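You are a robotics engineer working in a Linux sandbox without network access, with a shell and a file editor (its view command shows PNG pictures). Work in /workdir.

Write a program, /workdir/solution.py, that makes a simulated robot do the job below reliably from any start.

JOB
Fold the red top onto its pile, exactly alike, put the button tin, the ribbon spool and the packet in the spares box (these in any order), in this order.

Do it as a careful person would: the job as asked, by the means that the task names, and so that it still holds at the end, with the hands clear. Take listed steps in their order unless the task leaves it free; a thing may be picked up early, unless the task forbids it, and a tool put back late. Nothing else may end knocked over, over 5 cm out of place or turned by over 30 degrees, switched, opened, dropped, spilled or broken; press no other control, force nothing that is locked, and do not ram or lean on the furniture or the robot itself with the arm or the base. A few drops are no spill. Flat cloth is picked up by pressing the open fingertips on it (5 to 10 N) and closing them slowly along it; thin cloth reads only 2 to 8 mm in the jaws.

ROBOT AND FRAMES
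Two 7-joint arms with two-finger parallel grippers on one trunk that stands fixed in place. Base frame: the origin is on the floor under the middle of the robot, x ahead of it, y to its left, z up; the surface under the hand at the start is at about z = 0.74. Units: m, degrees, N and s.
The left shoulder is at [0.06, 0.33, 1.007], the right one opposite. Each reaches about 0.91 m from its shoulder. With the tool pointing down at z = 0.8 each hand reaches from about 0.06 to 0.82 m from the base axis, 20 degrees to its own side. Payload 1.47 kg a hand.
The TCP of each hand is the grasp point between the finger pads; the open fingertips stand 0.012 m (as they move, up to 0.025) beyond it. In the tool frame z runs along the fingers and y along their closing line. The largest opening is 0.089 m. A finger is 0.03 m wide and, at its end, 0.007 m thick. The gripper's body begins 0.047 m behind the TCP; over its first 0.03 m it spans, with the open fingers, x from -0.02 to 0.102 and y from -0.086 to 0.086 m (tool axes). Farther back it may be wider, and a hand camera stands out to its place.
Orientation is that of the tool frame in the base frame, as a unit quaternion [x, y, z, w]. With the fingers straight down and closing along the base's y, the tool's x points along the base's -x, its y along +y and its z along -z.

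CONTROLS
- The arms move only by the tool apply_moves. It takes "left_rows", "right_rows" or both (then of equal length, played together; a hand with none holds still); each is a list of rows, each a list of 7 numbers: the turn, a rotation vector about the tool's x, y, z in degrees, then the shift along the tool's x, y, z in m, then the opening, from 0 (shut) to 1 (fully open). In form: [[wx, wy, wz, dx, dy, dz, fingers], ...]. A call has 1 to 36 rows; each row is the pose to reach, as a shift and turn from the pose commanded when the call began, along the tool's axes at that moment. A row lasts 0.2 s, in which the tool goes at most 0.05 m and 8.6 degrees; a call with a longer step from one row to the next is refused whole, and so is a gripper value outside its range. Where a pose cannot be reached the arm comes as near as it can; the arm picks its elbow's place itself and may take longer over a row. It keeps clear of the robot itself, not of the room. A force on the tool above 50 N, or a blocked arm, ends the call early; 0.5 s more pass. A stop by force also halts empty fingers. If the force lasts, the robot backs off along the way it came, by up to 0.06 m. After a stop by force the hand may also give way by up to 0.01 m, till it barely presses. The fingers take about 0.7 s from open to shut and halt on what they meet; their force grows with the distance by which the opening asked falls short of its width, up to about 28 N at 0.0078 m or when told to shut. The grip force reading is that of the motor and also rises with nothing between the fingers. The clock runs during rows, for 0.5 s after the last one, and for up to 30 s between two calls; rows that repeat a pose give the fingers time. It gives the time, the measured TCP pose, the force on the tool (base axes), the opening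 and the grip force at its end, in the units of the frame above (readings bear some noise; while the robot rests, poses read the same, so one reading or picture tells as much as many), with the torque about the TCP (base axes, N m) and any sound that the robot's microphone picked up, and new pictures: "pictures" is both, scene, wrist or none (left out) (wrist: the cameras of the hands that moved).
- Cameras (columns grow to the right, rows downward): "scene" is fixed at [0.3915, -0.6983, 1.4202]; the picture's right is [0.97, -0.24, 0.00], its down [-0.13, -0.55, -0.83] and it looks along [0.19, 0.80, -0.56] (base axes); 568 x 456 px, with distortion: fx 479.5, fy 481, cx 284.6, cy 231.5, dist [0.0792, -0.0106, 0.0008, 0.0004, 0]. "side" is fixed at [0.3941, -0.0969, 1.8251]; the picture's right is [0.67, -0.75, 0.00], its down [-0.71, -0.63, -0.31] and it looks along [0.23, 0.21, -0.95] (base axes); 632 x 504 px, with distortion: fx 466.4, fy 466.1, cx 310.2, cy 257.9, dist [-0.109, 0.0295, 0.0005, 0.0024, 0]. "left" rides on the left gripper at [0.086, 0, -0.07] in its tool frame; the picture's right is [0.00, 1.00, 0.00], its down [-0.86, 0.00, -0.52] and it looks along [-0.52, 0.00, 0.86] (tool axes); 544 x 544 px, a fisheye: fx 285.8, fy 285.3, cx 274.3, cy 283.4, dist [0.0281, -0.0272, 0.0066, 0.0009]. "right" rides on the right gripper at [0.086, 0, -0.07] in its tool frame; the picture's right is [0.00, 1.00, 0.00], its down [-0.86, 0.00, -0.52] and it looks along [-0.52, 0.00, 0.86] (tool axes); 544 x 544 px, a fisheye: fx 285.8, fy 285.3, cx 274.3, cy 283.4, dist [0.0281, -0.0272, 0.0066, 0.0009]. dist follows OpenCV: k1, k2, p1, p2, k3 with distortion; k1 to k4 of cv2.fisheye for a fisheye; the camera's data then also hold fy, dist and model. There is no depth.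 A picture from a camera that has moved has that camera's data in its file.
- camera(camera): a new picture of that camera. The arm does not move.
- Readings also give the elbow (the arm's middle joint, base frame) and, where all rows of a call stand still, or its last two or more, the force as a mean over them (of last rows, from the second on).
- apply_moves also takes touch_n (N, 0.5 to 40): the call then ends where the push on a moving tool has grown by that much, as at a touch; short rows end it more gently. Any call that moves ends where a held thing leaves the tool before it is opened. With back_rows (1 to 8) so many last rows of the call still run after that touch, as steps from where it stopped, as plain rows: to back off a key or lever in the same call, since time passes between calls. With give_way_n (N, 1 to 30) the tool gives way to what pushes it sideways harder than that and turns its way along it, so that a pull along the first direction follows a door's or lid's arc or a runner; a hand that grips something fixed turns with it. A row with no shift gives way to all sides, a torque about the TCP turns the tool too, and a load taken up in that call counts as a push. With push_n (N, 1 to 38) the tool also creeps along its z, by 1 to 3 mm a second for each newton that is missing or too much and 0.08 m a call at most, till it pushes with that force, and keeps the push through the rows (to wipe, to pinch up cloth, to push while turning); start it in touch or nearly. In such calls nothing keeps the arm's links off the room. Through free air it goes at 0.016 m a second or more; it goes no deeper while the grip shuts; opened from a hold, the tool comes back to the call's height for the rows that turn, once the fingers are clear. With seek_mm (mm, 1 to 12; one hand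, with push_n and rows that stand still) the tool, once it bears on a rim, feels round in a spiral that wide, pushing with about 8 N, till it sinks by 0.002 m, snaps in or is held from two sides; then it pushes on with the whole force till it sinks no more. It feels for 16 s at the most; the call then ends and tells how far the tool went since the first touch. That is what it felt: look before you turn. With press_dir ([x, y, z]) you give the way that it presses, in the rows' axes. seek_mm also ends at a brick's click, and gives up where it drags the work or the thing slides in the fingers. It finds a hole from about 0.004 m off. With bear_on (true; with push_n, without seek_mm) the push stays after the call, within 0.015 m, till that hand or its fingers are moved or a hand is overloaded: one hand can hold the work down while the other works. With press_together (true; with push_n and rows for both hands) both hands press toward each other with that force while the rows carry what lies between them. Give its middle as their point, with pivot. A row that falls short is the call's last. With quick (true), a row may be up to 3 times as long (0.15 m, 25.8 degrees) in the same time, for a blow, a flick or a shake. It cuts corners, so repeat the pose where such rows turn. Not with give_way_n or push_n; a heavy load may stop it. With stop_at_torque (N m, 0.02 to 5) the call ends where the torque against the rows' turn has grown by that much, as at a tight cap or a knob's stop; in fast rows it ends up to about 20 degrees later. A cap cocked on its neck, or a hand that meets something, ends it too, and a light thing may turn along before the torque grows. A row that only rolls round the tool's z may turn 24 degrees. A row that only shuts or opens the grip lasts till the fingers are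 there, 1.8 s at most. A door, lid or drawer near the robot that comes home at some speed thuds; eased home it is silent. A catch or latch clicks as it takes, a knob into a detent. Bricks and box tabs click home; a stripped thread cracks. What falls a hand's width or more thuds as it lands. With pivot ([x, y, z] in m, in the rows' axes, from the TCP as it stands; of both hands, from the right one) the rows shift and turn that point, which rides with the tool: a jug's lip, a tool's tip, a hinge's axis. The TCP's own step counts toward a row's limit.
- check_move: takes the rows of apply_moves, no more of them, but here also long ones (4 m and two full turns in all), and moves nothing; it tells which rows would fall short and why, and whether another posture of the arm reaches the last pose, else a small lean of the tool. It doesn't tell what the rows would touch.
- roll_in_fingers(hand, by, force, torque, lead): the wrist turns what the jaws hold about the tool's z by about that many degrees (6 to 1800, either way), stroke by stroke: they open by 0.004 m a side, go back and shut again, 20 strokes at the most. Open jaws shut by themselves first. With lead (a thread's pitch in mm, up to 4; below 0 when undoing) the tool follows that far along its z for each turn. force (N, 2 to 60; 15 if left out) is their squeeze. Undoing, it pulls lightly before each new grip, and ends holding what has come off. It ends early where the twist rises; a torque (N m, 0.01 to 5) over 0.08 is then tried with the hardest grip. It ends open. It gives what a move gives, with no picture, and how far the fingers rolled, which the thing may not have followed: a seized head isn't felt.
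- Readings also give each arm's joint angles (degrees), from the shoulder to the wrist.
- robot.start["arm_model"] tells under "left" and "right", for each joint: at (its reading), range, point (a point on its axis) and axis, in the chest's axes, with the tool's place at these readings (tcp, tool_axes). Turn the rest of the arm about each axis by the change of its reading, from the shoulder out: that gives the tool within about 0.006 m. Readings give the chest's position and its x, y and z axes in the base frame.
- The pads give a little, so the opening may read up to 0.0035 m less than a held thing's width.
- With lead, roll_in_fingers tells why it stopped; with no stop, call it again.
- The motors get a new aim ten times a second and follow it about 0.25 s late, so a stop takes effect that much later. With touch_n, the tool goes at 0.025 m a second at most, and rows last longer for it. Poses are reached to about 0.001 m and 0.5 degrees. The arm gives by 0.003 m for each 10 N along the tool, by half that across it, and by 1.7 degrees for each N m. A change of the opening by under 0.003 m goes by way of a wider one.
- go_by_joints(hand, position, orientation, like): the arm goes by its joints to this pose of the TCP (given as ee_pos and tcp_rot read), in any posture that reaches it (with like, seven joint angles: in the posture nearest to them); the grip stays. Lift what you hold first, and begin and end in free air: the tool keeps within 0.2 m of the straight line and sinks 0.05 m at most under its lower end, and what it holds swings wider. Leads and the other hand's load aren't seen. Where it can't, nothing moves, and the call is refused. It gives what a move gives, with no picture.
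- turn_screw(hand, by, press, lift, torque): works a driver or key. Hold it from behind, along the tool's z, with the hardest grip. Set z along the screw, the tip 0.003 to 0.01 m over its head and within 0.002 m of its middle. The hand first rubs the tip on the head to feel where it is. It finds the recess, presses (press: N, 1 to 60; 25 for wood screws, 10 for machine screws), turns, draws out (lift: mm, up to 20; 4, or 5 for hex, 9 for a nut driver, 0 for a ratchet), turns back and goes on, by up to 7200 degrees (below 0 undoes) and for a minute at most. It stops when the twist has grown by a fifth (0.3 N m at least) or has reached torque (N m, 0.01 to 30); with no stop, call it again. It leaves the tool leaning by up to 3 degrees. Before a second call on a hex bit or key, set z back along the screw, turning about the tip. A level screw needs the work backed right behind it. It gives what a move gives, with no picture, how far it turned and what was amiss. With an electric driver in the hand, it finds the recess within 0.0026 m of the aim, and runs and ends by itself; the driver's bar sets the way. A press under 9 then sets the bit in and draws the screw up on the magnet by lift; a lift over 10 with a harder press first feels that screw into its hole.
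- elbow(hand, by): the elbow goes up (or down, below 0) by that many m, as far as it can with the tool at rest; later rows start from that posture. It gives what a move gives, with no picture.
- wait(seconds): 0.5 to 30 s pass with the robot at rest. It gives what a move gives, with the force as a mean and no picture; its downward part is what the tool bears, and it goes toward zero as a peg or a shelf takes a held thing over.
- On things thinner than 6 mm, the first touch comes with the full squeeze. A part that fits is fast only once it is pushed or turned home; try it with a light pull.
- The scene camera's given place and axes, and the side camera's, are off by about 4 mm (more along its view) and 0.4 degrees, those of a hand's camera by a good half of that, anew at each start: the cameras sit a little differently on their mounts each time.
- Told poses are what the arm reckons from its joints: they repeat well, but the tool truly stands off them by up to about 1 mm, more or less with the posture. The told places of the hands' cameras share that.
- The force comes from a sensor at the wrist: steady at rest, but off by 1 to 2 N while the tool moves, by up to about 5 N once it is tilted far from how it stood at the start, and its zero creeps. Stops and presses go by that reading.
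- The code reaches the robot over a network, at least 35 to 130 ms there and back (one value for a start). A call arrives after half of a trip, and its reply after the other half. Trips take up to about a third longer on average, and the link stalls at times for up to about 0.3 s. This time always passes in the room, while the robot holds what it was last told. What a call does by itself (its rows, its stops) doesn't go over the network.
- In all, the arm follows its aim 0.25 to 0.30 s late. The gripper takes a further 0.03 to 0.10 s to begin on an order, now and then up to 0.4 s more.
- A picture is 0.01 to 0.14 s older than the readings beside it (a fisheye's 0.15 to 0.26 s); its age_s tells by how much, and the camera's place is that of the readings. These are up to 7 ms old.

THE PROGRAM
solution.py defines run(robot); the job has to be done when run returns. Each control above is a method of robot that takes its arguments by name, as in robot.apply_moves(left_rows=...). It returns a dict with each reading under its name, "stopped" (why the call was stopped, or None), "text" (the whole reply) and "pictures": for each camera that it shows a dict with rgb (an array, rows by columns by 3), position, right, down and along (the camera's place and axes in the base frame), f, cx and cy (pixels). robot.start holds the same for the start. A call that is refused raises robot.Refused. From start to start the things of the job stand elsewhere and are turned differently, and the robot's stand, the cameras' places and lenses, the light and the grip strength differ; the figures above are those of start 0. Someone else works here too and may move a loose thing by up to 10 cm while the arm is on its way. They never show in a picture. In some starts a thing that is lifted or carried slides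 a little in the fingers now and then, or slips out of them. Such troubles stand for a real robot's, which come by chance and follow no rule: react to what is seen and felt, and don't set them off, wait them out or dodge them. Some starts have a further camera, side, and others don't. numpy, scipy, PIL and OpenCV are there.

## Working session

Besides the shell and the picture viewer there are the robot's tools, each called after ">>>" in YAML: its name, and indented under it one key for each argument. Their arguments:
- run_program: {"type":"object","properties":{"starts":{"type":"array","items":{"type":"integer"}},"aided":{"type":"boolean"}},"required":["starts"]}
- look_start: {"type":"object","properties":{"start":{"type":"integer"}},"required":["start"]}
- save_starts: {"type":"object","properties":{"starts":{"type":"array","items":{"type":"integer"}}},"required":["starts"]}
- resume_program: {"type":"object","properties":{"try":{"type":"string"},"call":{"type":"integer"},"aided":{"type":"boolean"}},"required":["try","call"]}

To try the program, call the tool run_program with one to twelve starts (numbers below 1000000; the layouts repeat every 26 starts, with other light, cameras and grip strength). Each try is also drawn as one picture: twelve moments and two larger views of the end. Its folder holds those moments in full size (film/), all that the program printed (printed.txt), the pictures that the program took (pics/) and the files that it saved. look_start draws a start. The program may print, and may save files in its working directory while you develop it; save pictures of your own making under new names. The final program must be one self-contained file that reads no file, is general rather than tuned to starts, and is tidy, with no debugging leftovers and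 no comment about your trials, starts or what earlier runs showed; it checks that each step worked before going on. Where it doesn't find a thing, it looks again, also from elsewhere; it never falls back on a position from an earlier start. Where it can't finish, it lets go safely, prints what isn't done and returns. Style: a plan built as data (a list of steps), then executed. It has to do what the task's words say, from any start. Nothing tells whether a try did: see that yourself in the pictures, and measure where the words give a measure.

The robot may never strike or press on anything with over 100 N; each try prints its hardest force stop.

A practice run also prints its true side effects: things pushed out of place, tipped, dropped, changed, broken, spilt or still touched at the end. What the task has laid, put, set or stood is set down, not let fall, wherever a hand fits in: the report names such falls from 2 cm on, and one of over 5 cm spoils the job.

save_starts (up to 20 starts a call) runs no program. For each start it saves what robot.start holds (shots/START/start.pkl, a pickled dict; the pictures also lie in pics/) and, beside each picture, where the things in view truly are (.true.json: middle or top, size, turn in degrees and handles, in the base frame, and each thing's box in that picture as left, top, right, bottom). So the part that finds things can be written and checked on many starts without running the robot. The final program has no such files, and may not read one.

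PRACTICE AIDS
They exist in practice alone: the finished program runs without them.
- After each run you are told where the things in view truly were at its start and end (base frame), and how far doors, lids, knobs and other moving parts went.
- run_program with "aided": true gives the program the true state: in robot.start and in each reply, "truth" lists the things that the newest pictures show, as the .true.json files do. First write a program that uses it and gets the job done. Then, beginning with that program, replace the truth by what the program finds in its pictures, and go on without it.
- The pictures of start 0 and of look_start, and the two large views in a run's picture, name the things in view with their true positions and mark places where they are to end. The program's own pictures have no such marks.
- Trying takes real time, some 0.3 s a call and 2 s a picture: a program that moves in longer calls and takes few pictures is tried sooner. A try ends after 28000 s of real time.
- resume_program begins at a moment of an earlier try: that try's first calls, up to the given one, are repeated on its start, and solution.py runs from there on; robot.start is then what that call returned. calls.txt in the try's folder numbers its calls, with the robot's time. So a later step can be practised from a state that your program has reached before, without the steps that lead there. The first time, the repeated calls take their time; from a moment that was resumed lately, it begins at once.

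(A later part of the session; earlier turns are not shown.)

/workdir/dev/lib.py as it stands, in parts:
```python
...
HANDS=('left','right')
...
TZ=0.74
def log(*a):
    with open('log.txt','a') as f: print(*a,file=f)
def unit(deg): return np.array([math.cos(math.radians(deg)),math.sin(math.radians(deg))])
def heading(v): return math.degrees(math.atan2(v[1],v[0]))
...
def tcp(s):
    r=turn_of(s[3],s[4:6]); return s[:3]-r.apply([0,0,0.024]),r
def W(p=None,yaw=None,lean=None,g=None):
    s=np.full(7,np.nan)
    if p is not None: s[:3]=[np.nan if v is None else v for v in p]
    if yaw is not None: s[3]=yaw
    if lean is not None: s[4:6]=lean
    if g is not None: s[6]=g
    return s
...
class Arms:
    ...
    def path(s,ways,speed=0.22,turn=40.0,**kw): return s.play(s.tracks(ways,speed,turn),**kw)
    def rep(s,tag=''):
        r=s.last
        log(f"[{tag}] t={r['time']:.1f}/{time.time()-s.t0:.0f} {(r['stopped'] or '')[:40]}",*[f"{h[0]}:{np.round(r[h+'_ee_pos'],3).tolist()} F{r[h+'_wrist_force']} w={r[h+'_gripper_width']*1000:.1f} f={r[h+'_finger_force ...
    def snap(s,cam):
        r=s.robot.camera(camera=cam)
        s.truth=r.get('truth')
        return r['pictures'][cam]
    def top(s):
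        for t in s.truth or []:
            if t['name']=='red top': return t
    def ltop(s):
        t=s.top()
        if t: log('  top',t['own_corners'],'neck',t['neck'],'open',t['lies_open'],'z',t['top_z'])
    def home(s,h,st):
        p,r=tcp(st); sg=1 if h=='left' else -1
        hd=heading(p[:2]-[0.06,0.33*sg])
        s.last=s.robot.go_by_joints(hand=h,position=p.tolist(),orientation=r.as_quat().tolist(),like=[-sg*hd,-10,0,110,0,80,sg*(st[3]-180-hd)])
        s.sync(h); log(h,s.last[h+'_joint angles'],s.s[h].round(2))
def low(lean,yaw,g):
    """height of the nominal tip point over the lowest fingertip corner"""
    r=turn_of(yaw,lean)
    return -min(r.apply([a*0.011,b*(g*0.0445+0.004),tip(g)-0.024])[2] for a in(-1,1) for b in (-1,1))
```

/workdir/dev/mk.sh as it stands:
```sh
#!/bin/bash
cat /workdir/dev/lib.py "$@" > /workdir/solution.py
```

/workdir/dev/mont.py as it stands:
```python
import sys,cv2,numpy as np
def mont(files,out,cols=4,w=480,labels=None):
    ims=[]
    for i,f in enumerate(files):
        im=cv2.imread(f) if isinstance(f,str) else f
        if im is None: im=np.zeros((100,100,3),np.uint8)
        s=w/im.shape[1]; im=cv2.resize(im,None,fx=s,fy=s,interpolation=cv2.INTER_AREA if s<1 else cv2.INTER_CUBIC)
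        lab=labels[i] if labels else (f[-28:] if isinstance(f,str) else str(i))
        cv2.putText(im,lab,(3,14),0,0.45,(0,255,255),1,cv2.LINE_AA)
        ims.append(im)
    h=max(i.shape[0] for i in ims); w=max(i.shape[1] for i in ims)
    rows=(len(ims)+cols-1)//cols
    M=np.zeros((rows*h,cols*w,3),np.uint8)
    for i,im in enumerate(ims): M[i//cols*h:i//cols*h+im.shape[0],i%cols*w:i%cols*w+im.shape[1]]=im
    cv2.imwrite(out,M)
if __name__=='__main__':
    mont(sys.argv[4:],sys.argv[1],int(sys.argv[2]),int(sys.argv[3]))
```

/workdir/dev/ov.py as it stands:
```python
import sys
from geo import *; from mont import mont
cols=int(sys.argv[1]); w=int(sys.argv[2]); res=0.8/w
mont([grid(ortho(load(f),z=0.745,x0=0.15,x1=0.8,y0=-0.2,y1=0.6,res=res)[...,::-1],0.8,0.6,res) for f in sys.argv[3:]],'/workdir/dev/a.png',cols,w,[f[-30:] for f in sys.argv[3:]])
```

View /workdir/dev/a.png

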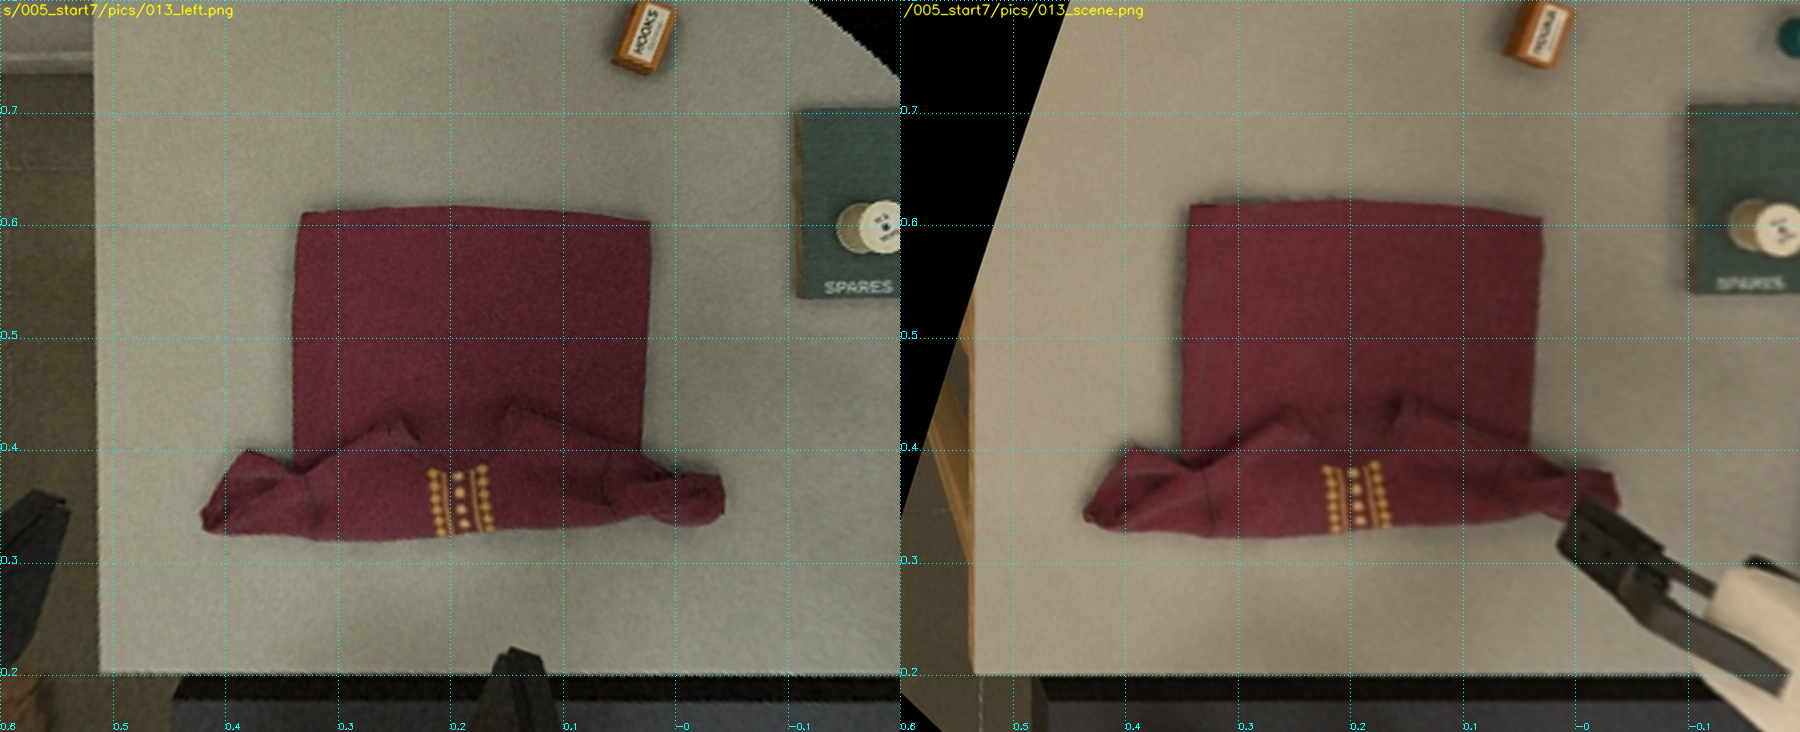

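```bash
cd /workdir && cat >> dev/lib.py <<'E'
SH={'left':np.array([0.06,0.33,1.007]),'right':np.array([0.06,-0.33,1.007])}
def wrist_dist(h,st):
    p,r=tcp(st); z=r.apply([0,0,1]); d=p-0.247*z-SH[h]; a=d@z
    return math.hypot(a,np.linalg.norm(d-a*z)-0.076)
def pose(h,p,yaw,g=None,level=True,pitch=0):
    d=unit(yaw) if level else unit(heading(np.array(p[:2])-SH[h][:2]))
    if d@(np.array(p[:2])-SH[h][:2])<0: d=-d
    def cost(l):
        w=wrist_dist(h,W(p,yaw,l*d,0)); return abs(l-pitch)+3000*max(0,w-0.615)+600*max(0,0.28-w)
    return W(p,yaw,min(range(-35,56,2),key=cost)*d if cost(pitch)>0 else pitch*d,g)
def pinch(A,goal,g=0.5,push=6,rows=1):
    """goal: hand -> (xy,yaw,pitch)"""
    S={h:pose(h,[*v[0],TZ],v[1],g,pitch=v[2]) for h,v in goal.items()}
    z={h:TZ+low(S[h][4:6],S[h][3],g) for h in S}
    def at(dz): return {h:np.r_[S[h][:2],z[h]+dz,S[h][3:]] for h in S}
    A.path([at(0.09),at(0.02),{**at(0.004),'rows':2}]); A.rep('near')
    A.path([{'rows':3,**{h:W() for h in S}},{'rows':rows,**{h:W(g=0) for h in S}}],push_n=push); A.rep('shut')
def release(A,hands,g=0.45,up=0.1):
    A.path([{h:W(g=g) for h in hands},{h:W([None,None,A.s[h][2]+up]) for h in hands}]); A.rep('open')
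def look(A,x=0.55,y=0.22,tag='look'):
    A.path([{'left':pose('left',[x,y,1.13],180,1),'right':W([0.42,-0.28,1.05],180,(0,0),1)},{'left':W(),'rows':1}]); A.rep(tag)
    p=A.snap('left'); A.ltop(); return p
def run(robot):
    import traceback
    try: main(Arms(robot))
    except Exception: log(traceback.format_exc()[-500:]); print('failed')
E
cat > dev/e4.py <<'E'
def main(A):
    A.home('right',W([0.42,-0.28,1.05],180,(0,0),1)); A.home('left',W([0.42,0.28,1.05],180,(0,0),1))
    look(A); T=A.top()
    L,R=[np.array(p[:2]) for p in T['own_corners'][:2]]
    pinch(A,{'left':(L+[-0.02,-0.018],180,0),'right':(R+[-0.015,0.02],270,0)})
    w=np.linalg.norm(A.s['left'][:2]-A.s['right'][:2])/2
    def B(x,z,yc=0.24): return {'left':pose('left',[x,yc+w,z],180),'right':pose('right',[x,yc-w,z],270,level=False)}
    A.path([B(0.58,0.85,0.19),B(0.46,1.05,0.21),B(0.36,1.19)],pictures='scene'); A.rep('up'); A.ltop()
    A.path([B(0.34,1.14),B(0.40,1.05),B(0.62,0.82),B(0.72,0.755)],pictures='scene'); A.rep('laid'); A.ltop()
    release(A,HANDS)
    look(A)
E
dev/mk.sh dev/e4.py
```

```text
(no output)
```

>>> resume_program:
  try: "005_start7"
  call: 12
  aided: true

```text
start 7: the program ran to its end; ended at 70 s after 11 calls; force stops 0; side effects: none; picture: runs/006_start7/film.png
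truly, at the start (base frame, m): red top middle [0.421, 0.094, 0.772], its own corners (two of the hem, then the upper outer ends) [[0.414, 0.015, 0.741], [0.417, 0.088, 0.741], [0.526, 0.128, 0.741], [0.337, 0.052, 0.741]], the middle of its top edge [0.456, 0.174, 0.745], 20% lying open; button tin middle [0.76, -0.208, 0.75], turned 102.0 degrees; spares box top [0.618, -0.347, 0.753], turned -89.0 degrees; ribbon spool middle [0.594, -0.159, 0.761], turned 117.0 degrees; packet middle [0.764, 0.033, 0.75], turned -21.0 degrees; folded red top middle [0.356, -0.349, 0.801], turned -95.0 degrees; folded red top middle [0.362, -0.347, 0.78], turned -94.0 degrees; folded red top middle [0.356, -0.355, 0.759], turned -96.0 degrees
truly, at the end (base frame, m): red top middle [0.524, 0.241, 0.745], its own corners (two of the hem, then the upper outer ends) [[0.743, 0.385, 0.742], [0.739, 0.082, 0.746], [0.447, 0.056, 0.747], [0.436, 0.384, 0.75]], the middle of its top edge [0.327, 0.237, 0.742], 89% lying open; button tin middle [0.76, -0.208, 0.75], turned 102.0 degrees; spares box top [0.618, -0.347, 0.753], turned -89.0 degrees; ribbon spool middle [0.594, -0.159, 0.761], turned 117.0 degrees; packet middle [0.764, 0.033, 0.75], turned -21.0 degrees; folded red top middle [0.356, -0.349, 0.801], turned -95.0 degrees; folded red top middle [0.362, -0.347, 0.78], turned -94.0 degrees; folded red top middle [0.356, -0.355, 0.759], turned -96.0 degrees; order board middle [0.356, -0.348, 0.744], turned -95.0 degrees; spares box middle [0.618, -0.347, 0.766], turned -89.0 degrees; spares board middle [0.617, -0.267, 0.744], turned -89.0 degrees
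```

```bash
cd /workdir; d=$(ls -d runs/* | tail -1); echo $d; cut -c1-420 $d/log.txt; ls $d/pics/*.png
```

```text
runs/006_start7
right [7.3, -22.4, 0.4, 121.4, 0.2, 81.1, 7.7] [ 4.2000e-01 -2.8000e-01  1.0500e+00  1.7989e+02 -1.1000e-01  0.0000e+00
  9.2000e-01]
left [7.2, -22.2, 0.5, 121.3, 0.3, 81.1, 7.5] [ 4.2000e-01  2.8000e-01  1.0500e+00  1.7989e+02 -2.3000e-01 -1.1000e-01
  9.3000e-01]
[look] t=44.8/10  l:[0.55,0.22,1.155] F[0.0,0.2,0.3] w=87.6 f=0.1 r:[0.42,-0.279,1.074] F[-0.2,0.0,0.2] w=88.8 f=0.1
  top [[0.611, 0.338, 0.742], [0.6, 0.026, 0.742], [0.358, -0.03, 0.749], [0.338, 0.416, 0.742]] neck [0.427, 0.201, 0.746] open 0.67 z 0.772
[near] t=48.8/18  l:[0.592,0.321,0.769] F[-0.2,-0.1,0.6] w=44.0 f=0.0 r:[0.585,0.047,0.767] F[-0.4,-0.3,0.1] w=44.5 f=0.1
[shut] t=55.0/62  l:[0.593,0.319,0.768] F[0.1,-1.4,6.1] w=6.4 f=4.6 r:[0.587,0.049,0.767] F[-1.5,0.1,6.0] w=5.3 f=4.1
[up] t=59.1/90  l:[0.362,0.376,1.212] F[-0.1,-0.6,0.5] w=3.9 f=27.5 r:[0.357,0.104,1.207] F[0.1,0.1,-0.6] w=3.1 f=28.0
  top [[0.38, 0.377, 1.188], [0.359, 0.085, 1.187], [0.404, 0.099, 0.86], [0.366, 0.407, 0.916]] neck [0.359, 0.283, 0.81] open 0.14 z 1.207
[laid] t=63.8/122  l:[0.719,0.378,0.776] F[0.0,-0.9,0.4] w=3.9 f=27.6 r:[0.711,0.098,0.771] F[0.0,0.3,-0.9] w=3.1 f=28.1
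  top [[0.737, 0.378, 0.751], [0.719, 0.083, 0.75], [0.447, 0.056, 0.747], [0.433, 0.386, 0.75]] neck [0.326, 0.238, 0.742] open 0.86 z 0.774
[open] t=65.8/132  l:[0.719,0.378,0.874] F[0.0,0.0,-0.2] w=40.0 f=0.1 r:[0.711,0.098,0.868] F[-0.2,-1.2,-2.7] w=40.0 f=0.1
[look] t=70.1/136  l:[0.552,0.222,1.151] F[0.1,0.1,0.5] w=88.8 f=0.0 r:[0.418,-0.28,1.071] F[0.0,-0.3,0.3] w=88.8 f=0.1
  top [[0.743, 0.385, 0.742], [0.739, 0.082, 0.746], [0.447, 0.056, 0.747], [0.436, 0.384, 0.75]] neck [0.327, 0.237, 0.742] open 0.89 z 0.774
runs/006_start7/pics/017_left.png
runs/006_start7/pics/017_right.png
runs/006_start7/pics/017_scene.png
runs/006_start7/pics/022_left.png
runs/006_start7/pics/027_scene.png
runs/006_start7/pics/028_scene.png
runs/006_start7/pics/032_left.png
```

```bash
cd /workdir/dev; python3 ov.py 1 800 ../runs/006_start7/pics/032_left.png; python3 mont.py a.png 3 660 a.png ../runs/006_start7/pics/02[78]_scene.png
```

```text
(no output)
```

View /workdir/dev/a.png

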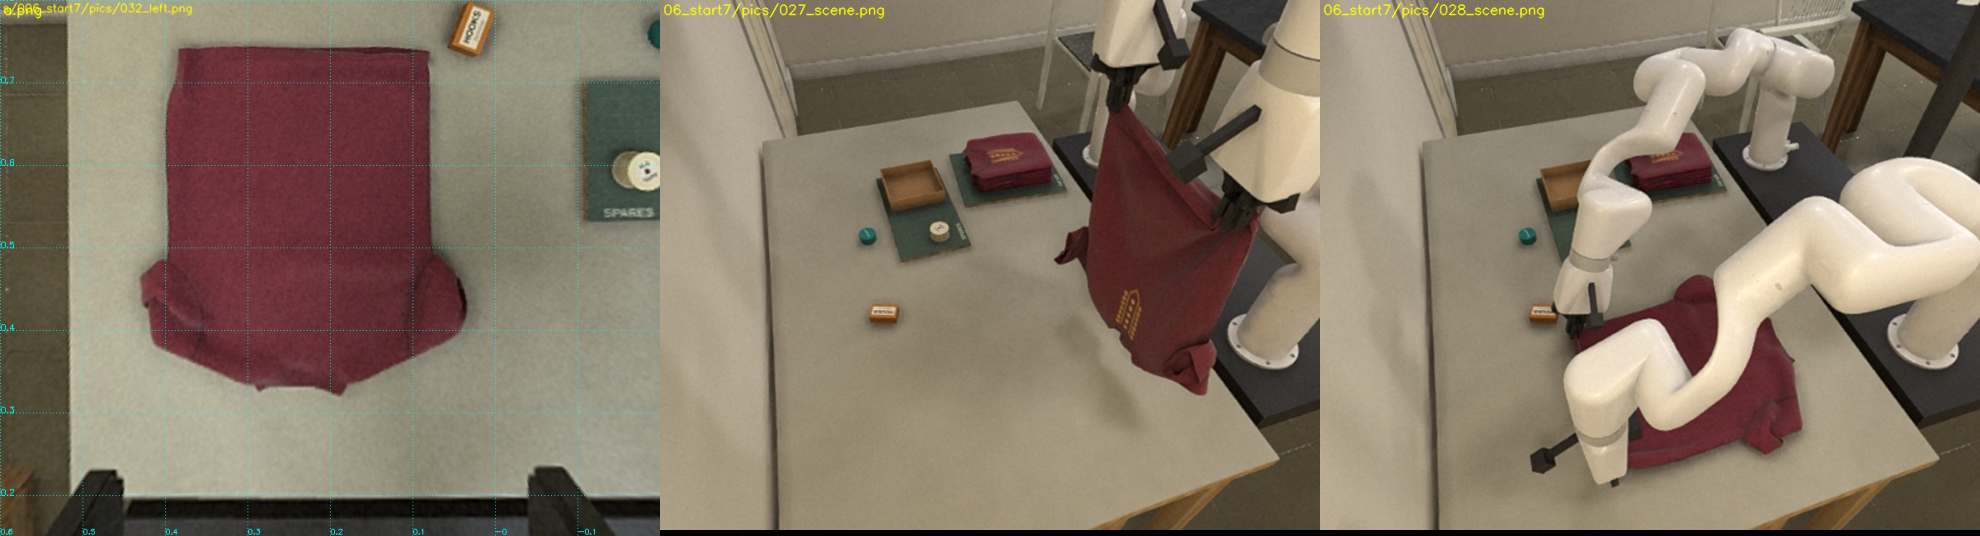

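```bash
cd /workdir && cat >> dev/lib.py <<'E'
def nip(A,goal,g=0.5,push=6,z0=TZ,dz=0.004,via=0.09):
    """goal: hand -> (anchor xy, outward unit or None, yaw); the inner finger stays on the anchor"""
    S={h:pose(h,[*(v[0]+(0 if v[1] is None else v[1]*g*0.0445)),z0],v[2],g,level=None) for h,v in goal.items()}
    z={h:z0+low(S[h][4:6],S[h][3],g) for h in S}
    def at(dz): return {h:np.r_[S[h][:2],z[h]+dz,S[h][3:]] for h in S}
    A.path([{h:pose(h,[*S[h][:2],z0+via],S[h][3],g,level=None) for h in S},at(dz+0.016),{**at(dz),'rows':2}]); A.rep('near')
    k={'push_n':push} if push else {}
    A.path([{'rows':3 if push else 1,**{h:W() for h in S}},{'rows':5,**{h:W([*goal[h][0],None],g=0) for h in S}}],**k); A.rep('shut')
_pose=pose
def pose(h,p,yaw,g=None,level=True,pitch=0,extra=(0,0)):
    """level None: lean about the closing line first, radially only for the rest"""
    if level is True: return _pose(h,p,yaw,g,True,pitch)
    rad=unit(heading(np.array(p[:2])-SH[h][:2])); e=unit(yaw); c=unit(yaw+90)
    d=rad if level is False else e*(e@rad)+0.15*c*(c@rad)
    d=d/np.linalg.norm(d); extra=np.array(extra,float)
    def cost(l):
        w=wrist_dist(h,W(p,yaw,l*d+extra,0)); return abs(l)+3000*max(0,w-0.625)+(600*max(0,0.26-w) if level is False else 0)
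    return W(p,yaw,extra+(min(range(-30,50,2),key=cost)*d if cost(0)>0 else 0),g)
def stage1(A,T,yc,face,radial):
    P={'right':np.array(T['own_corners'][2][:2]),'left':np.array(T['own_corners'][3][:2])}
    a=heading(P['right']-P['left']); P['left']-=unit(a)*0.008
    yaw={'left':a+(270 if radial else 135),'right':a+(270 if radial else 180)}
    A.path([{'right':pose('right',[*P['right'],0.9],yaw['right'],0.5),'left':W([P['left'][0]+0.05,0.3,0.95],yaw['left'],None,0.5)},{'left':W([*P['left'],0.88])}]); A.rep('above')
    pinch(A,{'left':(P['left'],yaw['left'],10 if radial else 20),'right':(P['right'],yaw['right'],0)})
    mid=(P['left']+P['right'])/2
    if not radial: yaw['left']+=30
    def both(c,z,w,b): return {h:pose(h,[*(np.array(c)+s*w*unit(b)),z],yaw[h]+b-a-180,level=False) for h,s in(('left',1),('right',-1))}
    x0=0.6 if face=='down' else 0.36
    A.path([{h:pose(h,[*P[h],0.85],A.s[h][3],level=False,extra=A.s[h][4:6]) for h in HANDS},both(mid,0.97,0.13,a+165),both([0.45,0.15],1.05,0.17,135),both([x0,yc],1.07,0.22,90)]); A.rep('up')
    for w in (0.235,0.245,0.255,0.265):
        r=A.path([both([x0,yc],1.07,w,90)])
        if r['right_wrist_force'][1]-r['left_wrist_force'][1]>3: break
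    A.rep(w)
    def B(x,z): return both([x,yc],z,w-0.004,90)
    if face=='down': A.path([B(0.72,1.05),B(0.71,1.0),B(0.52,0.80),B(0.43,0.755)])
    else: A.path([B(0.31,1.05),B(0.32,1.0),B(0.51,0.80),B(0.60,0.755)])
    A.rep('laid'); release(A,HANDS); look(A,y=yc)
def frame(T):
    L,R=[np.array(p[:2]) for p in T['own_corners'][:2]]
    v=(L-R)/np.linalg.norm(L-R); return L,R,np.array([v[1],-v[0]]),v
def stage2(A,yc,face,shake):
    L,R,u,v=frame(A.top()); s=1 if face=='down' else -1
    nip(A,{'left':(L-s*u*0.03-v*0.02,s*u,270),'right':(R-s*u*0.03+v*0.02,s*u,270)})
    w=np.linalg.norm(A.s['left'][:2]-A.s['right'][:2])/2; m=(L+R)/2
    def B(x,z,y=yc): return {h:pose(h,[x,y+k*w,z],270,level=False) for h,k in(('left',1),('right',-1))}
    A.path([B(m[0]-s*0.04,0.85,m[1]),B(0.48,1.1,m[1]),B(0.46,1.2),B(0.38,1.2)],pictures='scene'); A.rep('up'); A.ltop()
    if shake:
        A.path([B(0.38,1.27),B(0.38,1.17)]*3+[B(0.38,1.2)],speed=0.7,quick=True,pictures='scene'); A.rep('shaken'); A.ltop()
    A.path([B(0.33,1.15),B(0.38,1.05),B(0.60,0.82),B(0.69,0.755)]); A.rep('laid')
    release(A,HANDS); look(A,y=yc)
def flip(A,hands,dz,push):
    T=A.top(); L,R,u,v=frame(T); n=np.array(T['neck'][:2])
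    if hands==1: G={'left':(n+v*0.055-u*0.025,u,270)}
    else: G={'left':(n+v*0.09-u*0.04,u,270),'right':(n-v*0.09-u*0.04,u,90)}
    if hands==2: A.path([{h:pose(h,[*G[h][0],0.93],G[h][2]) for h in G}])
    nip(A,G,dz=dz,push=push)
    def B(d,z): return {h:pose(h,[*(G[h][0]-u*d),TZ+z],G[h][2],level=False) for h in G}
    A.path([B(0.02,0.05),B(0.08,0.08),B(0.14,0.05),B(0.17,0.012)],pictures='scene'); A.rep('flipped')
    release(A,list(G)); look(A)
def fold(A,h,c,u,v,s,uu,vv,half,yaw):
    o=s*v; base=c+u*uu
    nip(A,{h:(base+o*vv,o,yaw)})
    r=vv-half; ways=[]
    for t in (30,60,90,120,150,180):
        t_=math.radians(t)
        ways.append({h:pose(h,[*(base+o*(half+r*math.cos(t_))),TZ+0.008+0.012*t/180+0.85*r*math.sin(t_)],yaw,level=False,extra=o*35*t/180)})
    A.path(ways); A.rep('folded')
    A.path([{h:W(g=0.3)},{h:W(A.s[h][:3]+[*(-o*0.03),0.03])},{h:W([None,None,0.88])}]); A.rep('open')
def sides(A,yc):
    T=A.top(); L,R,u,v=frame(T); n=np.array(T['neck'][:2]); u=(L+R)/2-n; ln=np.linalg.norm(u); u/=ln; v=np.array([-u[1],u[0]])
    if ln<0.37: return
    for s,k in((-1,2),(1,3)):
        t=np.array(T['own_corners'][k][:2])-n; vv=abs(t@v)
        yaw=180+heading(u)
        fold(A,'left',n,u,v,s,0.125 if vv>0.22 else 0.1,max(vv-0.045,0.165),0.092,yaw)
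        if s<0: look(A,y=yc)
        fold(A,'left',n,u,v,s,ln-0.035,0.1575-0.025,0.088,yaw); look(A,y=yc)
    return n,u,v,ln
def stack(A,n,u,v,ln,pile):
    G={'left':(n+u*0.04+v*0.075,-u,270+heading(u)),'right':(n+u*0.04-v*0.075,-u,90+heading(u))}
    sg={'left':1,'right':-1}
    global pose
    p0=pose
    def pose(h,p,yaw,g=None,level=True,extra=(0,0)): return p0(h,p,yaw,g,level,extra=np.array(extra)-sg[h]*v*12)
    A.path([{h:pose(h,[*(G[h][0]+sg[h]*v*0.05),0.93],G[h][2],level=None) for h in G}])
    nip(A,G)
    def B(c,z,pitch=0): return {h:pose(h,[c[0],c[1]+sg[h]*0.075,z],180+90*sg[h],level=False,extra=(-pitch,0)) for h in HANDS}
    px,py=pile['centre'][:2]; top=0.811; hang=ln-0.035; xf=px-0.115; xh=xf+0.17; up=0.229-0.035
    A.path([B(n+u*0.06,0.85),B(n+u*0.14,1.0),B(n+u*0.2,1.13),B(n+u*0.16,1.22)],pictures='scene'); A.rep('hang'); A.ltop()
    A.path([B([xh,py],top+hang+0.03)],speed=0.18,pictures='scene'); A.rep('over'); A.ltop()
    A.path([B([xh,py],top+hang),B([xh-0.05,py],top+hang-0.03),B([xf,py],top+up)],speed=0.12,pictures='both'); A.rep('knee'); A.ltop()
    A.path([B([xf+up*math.sin(t),py],top+0.025+(up-0.03)*math.cos(t),20*t/1.57) for t in (0.4,0.8,1.2,1.57)],speed=0.12,pictures='scene'); A.rep('down'); A.ltop()
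    A.path([{h:W(g=0.3) for h in HANDS},B([xf+up+0.03,py],top+0.06,20),B([xf+up+0.03,py],top+0.12,10)])
    A.path([{'left':W([0.45,0.2,1.05],200,(0,0)),'right':pose('right',[px+0.05,py,1.03],180,1,level=False)}],pictures='both'); A.ltop()
E
cat > dev/e5.py <<'E'
def main(A):
    T=A.top(); pile=max([t for t in A.truth if t['name']=='folded red top'],key=lambda t:t['centre'][2])
    c=np.array(T['centre']); var={368:0,404:1,399:2,403:3,480:4,401:5,425:6,421:7}[round(c[0]*1000)]
    yc=(0.43 if var in(4,6) else 0.52)-0.275
    A.home('right',W([0.42,-0.28,1.05],180,(0,0),1)); A.home('left',W([0.42,0.28,1.05],180,(0,0),1))
    face='up' if var in(4,5,6,7) else 'down'
    stage1(A,T,yc,face,var in(0,4,6))
    if var==0: flip(A,1,0.006,0)
    elif var==1: flip(A,1,0.006,3)
    elif var==2: flip(A,2,0.0045,0)
    else: stage2(A,yc,face,var in(6,7))
    F=sides(A,yc)
    if F: stack(A,*F,pile)
E
sed -i "s/; log(h,s.last\[h+'_joint angles'\],s.s\[h\].round(2))//" dev/lib.py
dev/mk.sh dev/e5.py
```

```text
(no output)
```

>>> run_program:
  starts: [0,1,2,3,4,5,6,7]
  aided: true

```text
start 0: the program ran to its end; ended at 49 s after 17 calls; force stops 0; side effects: none; picture: runs/007_start0/film.png
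truly, at the start (base frame, m): red top middle [0.368, 0.094, 0.772], its own corners (two of the hem, then the upper outer ends) [[0.345, 0.018, 0.741], [0.362, 0.089, 0.741], [0.478, 0.106, 0.741], [0.277, 0.07, 0.741]], the middle of its top edge [0.419, 0.165, 0.745], 21% lying open; button tin middle [0.644, 0.014, 0.75], turned -33.0 degrees; spares box top [0.692, -0.228, 0.753], turned 179.0 degrees; ribbon spool middle [0.545, -0.092, 0.759], turned -64.0 degrees; packet middle [0.549, -0.222, 0.759], turned -20.0 degrees; folded red top middle [0.36, -0.321, 0.801], turned -90.0 degrees; folded red top middle [0.368, -0.315, 0.78], turned -89.0 degrees; folded red top middle [0.36, -0.323, 0.759], turned -91.0 degrees; order board middle [0.36, -0.32, 0.744], turned -90.0 degrees; spares board middle [0.61, -0.26, 0.744], turned -90.0 degrees
truly, at the end (base frame, m): red top middle [0.378, 0.234, 0.753], its own corners (two of the hem, then the upper outer ends) [[0.463, 0.377, 0.749], [0.531, 0.221, 0.742], [0.43, 0.012, 0.75], [0.373, 0.417, 0.753]], the middle of its top edge [0.292, 0.19, 0.756], 40% lying open; button tin middle [0.644, 0.014, 0.75], turned -33.0 degrees; spares box top [0.692, -0.228, 0.753], turned 179.0 degrees; ribbon spool middle [0.545, -0.092, 0.759], turned -64.0 degrees; packet middle [0.549, -0.222, 0.759], turned -20.0 degrees; folded red top middle [0.36, -0.321, 0.801], turned -90.0 degrees; folded red top middle [0.368, -0.315, 0.78], turned -89.0 degrees; folded red top middle [0.36, -0.323, 0.759], turned -91.0 degrees; order board middle [0.36, -0.32, 0.744], turned -90.0 degrees; spares board middle [0.61, -0.26, 0.744], turned -90.0 degrees; spares box middle [0.692, -0.228, 0.766], turned 179.0 degrees

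start 1: the program ran to its end; ended at 50 s after 18 calls; force stops 0; side effects: none; picture: runs/007_start1/film.png
truly, at the start (base frame, m): red top middle [0.404, 0.18, 0.772], its own corners (two of the hem, then the upper outer ends) [[0.387, 0.103, 0.741], [0.398, 0.175, 0.741], [0.512, 0.201, 0.741], [0.315, 0.148, 0.741]], the middle of its top edge [0.448, 0.255, 0.745], 21% lying open; button tin middle [0.625, -0.229, 0.759], turned -22.0 degrees; spares box top [0.612, -0.341, 0.753], turned -89.0 degrees; ribbon spool middle [0.624, -0.037, 0.752], turned 122.0 degrees; packet middle [0.543, -0.081, 0.755], turned 97.0 degrees; folded red top middle [0.348, -0.272, 0.801], turned -91.0 degrees; folded red top middle [0.355, -0.267, 0.78], turned -90.0 degrees; folded red top middle [0.348, -0.275, 0.759], turned -92.0 degrees; order board middle [0.348, -0.271, 0.744], turned -91.0 degrees; spares board middle [0.611, -0.261, 0.744], turned -89.0 degrees; spares box middle [0.612, -0.341, 0.766], turned -89.0 degrees
truly, at the end (base frame, m): red top middle [0.474, 0.223, 0.746], its own corners (two of the hem, then the upper outer ends) [[0.679, 0.378, 0.742], [0.682, 0.06, 0.744], [0.462, 0.03, 0.747], [0.394, 0.437, 0.755]], the middle of its top edge [0.358, 0.25, 0.763], 79% lying open; button tin middle [0.625, -0.229, 0.759], turned -22.0 degrees; spares box top [0.612, -0.341, 0.753], turned -89.0 degrees; ribbon spool middle [0.624, -0.037, 0.752], turned 122.0 degrees; packet middle [0.543, -0.081, 0.755], turned 97.0 degrees; folded red top middle [0.348, -0.272, 0.801], turned -91.0 degrees; folded red top middle [0.355, -0.267, 0.78], turned -90.0 degrees; folded red top middle [0.348, -0.275, 0.759], turned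 -92.0 degrees; order board middle [0.348, -0.271, 0.744], turned -91.0 degrees; spares box middle [0.612, -0.341, 0.766], turned -89.0 degrees; spares board middle [0.611, -0.261, 0.744], turned -89.0 degrees

start 2: the program ran to its end; ended at 48 s after 18 calls; force stops 0; side effects: none; picture: runs/007_start2/film.png
truly, at the start (base frame, m): red top middle [0.399, 0.162, 0.772], its own corners (two of the hem, then the upper outer ends) [[0.384, 0.084, 0.741], [0.393, 0.156, 0.741], [0.506, 0.186, 0.741], [0.311, 0.128, 0.741]], the middle of its top edge [0.441, 0.238, 0.745], 20% lying open; button tin middle [0.512, -0.096, 0.756], turned 56.0 degrees; spares box top [0.61, -0.34, 0.753], turned -90.0 degrees; ribbon spool middle [0.675, -0.186, 0.761], turned -38.0 degrees; packet middle [0.596, -0.166, 0.759], turned -106.0 degrees; folded red top middle [0.353, -0.352, 0.801], turned -92.0 degrees; folded red top middle [0.359, -0.347, 0.78], turned -90.0 degrees; folded red top middle [0.353, -0.356, 0.759], turned -93.0 degrees; order board middle [0.353, -0.351, 0.744], turned -92.0 degrees; spares box middle [0.61, -0.34, 0.766], turned -90.0 degrees
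truly, at the end (base frame, m): red top middle [0.365, 0.317, 0.753], its own corners (two of the hem, then the upper outer ends) [[0.512, 0.434, 0.752], [0.434, 0.148, 0.742], [0.37, 0.118, 0.755], [0.387, 0.481, 0.752]], the middle of its top edge [0.342, 0.315, 0.771], 41% lying open; button tin middle [0.512, -0.096, 0.756], turned 56.0 degrees; spares box top [0.61, -0.34, 0.753], turned -90.0 degrees; ribbon spool middle [0.675, -0.186, 0.761], turned -38.0 degrees; packet middle [0.596, -0.166, 0.759], turned -106.0 degrees; folded red top middle [0.353, -0.352, 0.801], turned -92.0 degrees; folded red top middle [0.359, -0.347, 0.78], turned -90.0 degrees; folded red top middle [0.353, -0.356, 0.759], turned -93.0 degrees; order board middle [0.353, -0.351, 0.744], turned -92.0 degrees; spares box middle [0.61, -0.34, 0.766], turned -90.0 degrees; spares board middle [0.61, -0.26, 0.744], turned -90.0 degrees

start 3: the program ran to its end; ended at 53 s after 18 calls; force stops 0; side effects: none; picture: runs/007_start3/film.png
truly, at the start (base frame, m): red top middle [0.403, 0.052, 0.772], its own corners (two of the hem, then the upper outer ends) [[0.409, -0.027, 0.741], [0.399, 0.045, 0.741], [0.5, 0.103, 0.741], [0.327, -0.005, 0.741]], the middle of its top edge [0.423, 0.136, 0.745], 21% lying open; button tin middle [0.667, -0.219, 0.759], turned -37.0 degrees; spares box top [0.61, -0.34, 0.753], turned -90.0 degrees; ribbon spool middle [0.515, -0.117, 0.758], turned 86.0 degrees; packet middle [0.58, -0.212, 0.759], turned -164.0 degrees; folded red top middle [0.368, -0.356, 0.801], turned -90.0 degrees; folded red top middle [0.375, -0.351, 0.78], turned -89.0 degrees; folded red top middle [0.368, -0.359, 0.759], turned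 -92.0 degrees; order board middle [0.368, -0.356, 0.744], turned -90.0 degrees; spares box middle [0.61, -0.34, 0.766], turned -90.0 degrees
truly, at the end (base frame, m): red top middle [0.509, 0.277, 0.748], its own corners (two of the hem, then the upper outer ends) [[0.686, 0.4, 0.747], [0.71, 0.101, 0.745], [0.375, 0.068, 0.753], [0.441, 0.433, 0.752]], the middle of its top edge [0.35, 0.287, 0.743], 83% lying open; button tin middle [0.667, -0.219, 0.759], turned -37.0 degrees; spares box top [0.61, -0.34, 0.753], turned -90.0 degrees; ribbon spool middle [0.515, -0.117, 0.758], turned 86.0 degrees; packet middle [0.58, -0.212, 0.759], turned -164.0 degrees; folded red top middle [0.368, -0.356, 0.801], turned -90.0 degrees; folded red top middle [0.375, -0.351, 0.78], turned -89.0 degrees; folded red top middle [0.368, -0.359, 0.759], turned -92.0 degrees; order board middle [0.368, -0.356, 0.744], turned -90.0 degrees; spares box middle [0.61, -0.34, 0.766], turned -90.0 degrees; spares board middle [0.61, -0.26, 0.744], turned -90.0 degrees

start 4: the program ran to its end; ended at 13 s after 4 calls; force stops 0; side effects: none; picture: runs/007_start4/film.png
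truly, at the start (base frame, m): red top middle [0.48, -0.005, 0.772], its own corners (two of the hem, then the upper outer ends) [[0.484, -0.084, 0.741], [0.476, -0.012, 0.741], [0.578, 0.044, 0.741], [0.403, -0.06, 0.741]], the middle of its top edge [0.502, 0.079, 0.745], 21% lying open; button tin middle [0.6, -0.132, 0.75], turned -13.0 degrees; spares box top [0.655, -0.413, 0.753], turned 175.0 degrees; ribbon spool middle [0.701, -0.123, 0.752], turned -156.0 degrees; packet middle [0.667, -0.253, 0.759], turned 128.0 degrees; folded red top middle [0.365, -0.411, 0.801], turned -88.0 degrees; folded red top middle [0.373, -0.404, 0.78], turned -87.0 degrees; folded red top middle [0.367, -0.412, 0.759], turned -90.0 degrees; spares board middle [0.61, -0.36, 0.744], turned -90.0 degrees; order board middle [0.365, -0.41, 0.744], turned -88.0 degrees; spares box middle [0.655, -0.413, 0.766], turned 175.0 degrees
truly, at the end (base frame, m): red top middle [0.48, -0.005, 0.772], its own corners (two of the hem, then the upper outer ends) [[0.484, -0.084, 0.741], [0.476, -0.012, 0.741], [0.578, 0.044, 0.741], [0.403, -0.06, 0.741]], the middle of its top edge [0.502, 0.079, 0.745], 21% lying open; button tin middle [0.6, -0.132, 0.75], turned -13.0 degrees; spares box top [0.655, -0.413, 0.753], turned 175.0 degrees; ribbon spool middle [0.701, -0.123, 0.752], turned -156.0 degrees; packet middle [0.667, -0.253, 0.759], turned 128.0 degrees; folded red top middle [0.365, -0.411, 0.801], turned -88.0 degrees; folded red top middle [0.373, -0.404, 0.78], turned -87.0 degrees; folded red top middle [0.367, -0.412, 0.759], turned -90.0 degrees; order board middle [0.365, -0.41, 0.744], turned -88.0 degrees; spares board middle [0.61, -0.36, 0.744], turned -90.0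 degrees
failed

start 5: the program ran to its end; ended at 55 s after 18 calls; force stops 0; side effects: none; picture: runs/007_start5/film.png
truly, at the start (base frame, m): red top middle [0.401, 0.075, 0.772], its own corners (two of the hem, then the upper outer ends) [[0.414, -0.003, 0.741], [0.398, 0.068, 0.741], [0.495, 0.134, 0.741], [0.33, 0.013, 0.741]], the middle of its top edge [0.416, 0.161, 0.745], 21% lying open; button tin middle [0.549, -0.124, 0.758], turned -154.0 degrees; spares box top [0.628, -0.364, 0.753], turned -84.0 degrees; ribbon spool middle [0.599, -0.239, 0.761], turned -65.0 degrees; packet middle [0.743, -0.17, 0.75], turned 86.0 degrees; folded red top middle [0.351, -0.345, 0.801], turned -91.0 degrees; folded red top middle [0.357, -0.34, 0.78], turned -90.0 degrees; folded red top middle [0.351, -0.348, 0.759], turned -93.0 degrees; order board middle [0.351, -0.344, 0.744], turned -91.0 degrees; spares board middle [0.621, -0.285, 0.744], turned -84.0 degrees; spares box middle [0.628, -0.364, 0.766], turned -84.0 degrees
truly, at the end (base frame, m): red top middle [0.503, 0.242, 0.748], its own corners (two of the hem, then the upper outer ends) [[0.698, 0.379, 0.764], [0.674, 0.1, 0.754], [0.399, 0.113, 0.759], [0.375, 0.387, 0.771]], the middle of its top edge [0.39, 0.235, 0.742], 76% lying open; button tin middle [0.549, -0.124, 0.758], turned -154.0 degrees; spares box top [0.628, -0.364, 0.753], turned -84.0 degrees; ribbon spool middle [0.599, -0.239, 0.761], turned -65.0 degrees; packet middle [0.743, -0.17, 0.75], turned 86.0 degrees; folded red top middle [0.351, -0.345, 0.801], turned -91.0 degrees; folded red top middle [0.357, -0.34, 0.78], turned -90.0 degrees; folded red top middle [0.351, -0.348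, 0.759], turned -93.0 degrees; order board middle [0.351, -0.344, 0.744], turned -91.0 degrees; spares board middle [0.621, -0.285, 0.744], turned -84.0 degrees; spares box middle [0.628, -0.364, 0.766], turned -84.0 degrees

start 6: the program ran to its end; ended at 56 s after 19 calls; force stops 0; side effects: none; picture: runs/007_start6/film.png
truly, at the start (base frame, m): red top middle [0.425, 0.044, 0.772], its own corners (two of the hem, then the upper outer ends) [[0.419, -0.035, 0.741], [0.421, 0.038, 0.741], [0.529, 0.08, 0.741], [0.342, 0.0, 0.741]], the middle of its top edge [0.458, 0.124, 0.745], 21% lying open; button tin middle [0.618, -0.281, 0.759], turned 31.0 degrees; spares box top [0.661, -0.4, 0.753], turned 88.0 degrees; ribbon spool middle [0.723, -0.142, 0.752], turned 128.0 degrees; packet middle [0.76, -0.267, 0.75], turned 53.0 degrees; spares board middle [0.61, -0.36, 0.744], turned -90.0 degrees; spares box middle [0.661, -0.4, 0.766], turned 88.0 degrees; folded red top middle [0.356, -0.426, 0.801], turned -89.0 degrees; folded red top middle [0.364, -0.419, 0.78], turned -88.0 degrees; folded red top middle [0.356, -0.428, 0.759], turned -90.0 degrees; order board middle [0.356, -0.425, 0.744], turned -89.0 degrees
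truly, at the end (base frame, m): red top middle [0.498, 0.159, 0.747], its own corners (two of the hem, then the upper outer ends) [[0.684, 0.31, 0.758], [0.677, 0.009, 0.761], [0.374, 0.017, 0.776], [0.374, 0.287, 0.767]], the middle of its top edge [0.371, 0.154, 0.742], 75% lying open; button tin middle [0.618, -0.281, 0.759], turned 31.0 degrees; spares box top [0.661, -0.4, 0.753], turned 88.0 degrees; ribbon spool middle [0.723, -0.142, 0.752], turned 128.0 degrees; packet middle [0.76, -0.267, 0.75], turned 53.0 degrees; folded red top middle [0.356, -0.426, 0.801], turned -89.0 degrees; folded red top middle [0.364, -0.419, 0.78], turned -88.0 degrees; folded red top middle [0.356, -0.428, 0.759], turned -90.0 degrees; order board middle [0.356, -0.425, 0.744], turned -89.0 degrees; spares board middle [0.61, -0.36, 0.744], turned -90.0 degrees; spares box middle [0.661, -0.4, 0.766], turned 88.0 degrees

start 7: the program ran to its end; ended at 63 s after 19 calls; force stops 0; side effects: none; picture: runs/007_start7/film.png
truly, at the start (base frame, m): red top middle [0.421, 0.094, 0.772], its own corners (two of the hem, then the upper outer ends) [[0.414, 0.015, 0.741], [0.417, 0.088, 0.741], [0.526, 0.128, 0.741], [0.337, 0.052, 0.741]], the middle of its top edge [0.456, 0.174, 0.745], 20% lying open; button tin middle [0.76, -0.208, 0.75], turned 102.0 degrees; spares box top [0.618, -0.347, 0.753], turned -89.0 degrees; ribbon spool middle [0.594, -0.159, 0.761], turned 117.0 degrees; packet middle [0.764, 0.033, 0.75], turned -21.0 degrees; folded red top middle [0.356, -0.349, 0.801], turned -95.0 degrees; folded red top middle [0.362, -0.347, 0.78], turned -94.0 degrees; folded red top middle [0.356, -0.355, 0.759], turned -96.0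 degrees
truly, at the end (base frame, m): red top middle [0.497, 0.242, 0.747], its own corners (two of the hem, then the upper outer ends) [[0.711, 0.387, 0.761], [0.705, 0.095, 0.754], [0.392, 0.116, 0.759], [0.369, 0.387, 0.758]], the middle of its top edge [0.389, 0.239, 0.742], 80% lying open; button tin middle [0.76, -0.208, 0.75], turned 102.0 degrees; spares box top [0.618, -0.347, 0.753], turned -89.0 degrees; ribbon spool middle [0.594, -0.159, 0.761], turned 117.0 degrees; packet middle [0.764, 0.033, 0.75], turned -21.0 degrees; folded red top middle [0.356, -0.349, 0.801], turned -95.0 degrees; folded red top middle [0.362, -0.347, 0.78], turned -94.0 degrees; folded red top middle [0.356, -0.355, 0.759], turned -96.0 degrees; order board middle [0.356, -0.348, 0.744], turned -95.0 degrees; spares box middle [0.618, -0.347, 0.766], turned -89.0 degrees; spares board middle [0.617, -0.267, 0.744], turned -89.0 degrees
```

```bash
cd /workdir; for d in runs/007*; do echo $d; cut -c1-330 $d/log.txt | grep  -A2 'OFF'; grep -c . $d/log.txt; grep '^\[' $d/log.txt | tail -1 | cut -c1-30; done
```

```text
runs/007_start0
15
[look] t=49.2/678  l:[0.549,0.
runs/007_start1
15
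[look] t=49.6/616  l:[0.551,0.
runs/007_start2
15
[look] t=48.2/645  l:[0.553,0.
runs/007_start3
17
[look] t=53.3/591  l:[0.549,0.
runs/007_start4
[OFF] t=13.1/19  l:[0.398,-0.046,0.908] F[-0.1,-0.2,0.2] w=44.8 f=0.1 r:[0.578,0.043,0.923] F[0.0,0.1,-0.2] w=44.8 f=0.0
['left_joint angles: [10.2, 13.0, 40.1, 114.5, -10.0, 55.9, 175.7]', 'left hand out of reach, approached as far as the arm can: row 25 (row 25: the arm would meet the other arm; short by 0.02 m and 0.0 degrees)', 'right_joint angles: [25.4, 36.5, 15.3, 74.3, -10.0, 70.4, -79.6]', "left joints allow a turn about the tool's z of: 
left hand would fall short: row 1 (row 1: the arm would meet the other arm; short by 0.019 m and 0.0 degrees; no clear posture reaches the last pose from here; it does with the tool turned by [8.0, -13.0, 0.0] degrees about the base axes)
10
['left_joint angles: [10.2, 13
runs/007_start5
17
[look] t=55.2/706  l:[0.552,0.
runs/007_start6
19
[look] t=56.1/670  l:[0.552,0.
runs/007_start7
19
[look] t=62.6/730  l:[0.55,0.2
```

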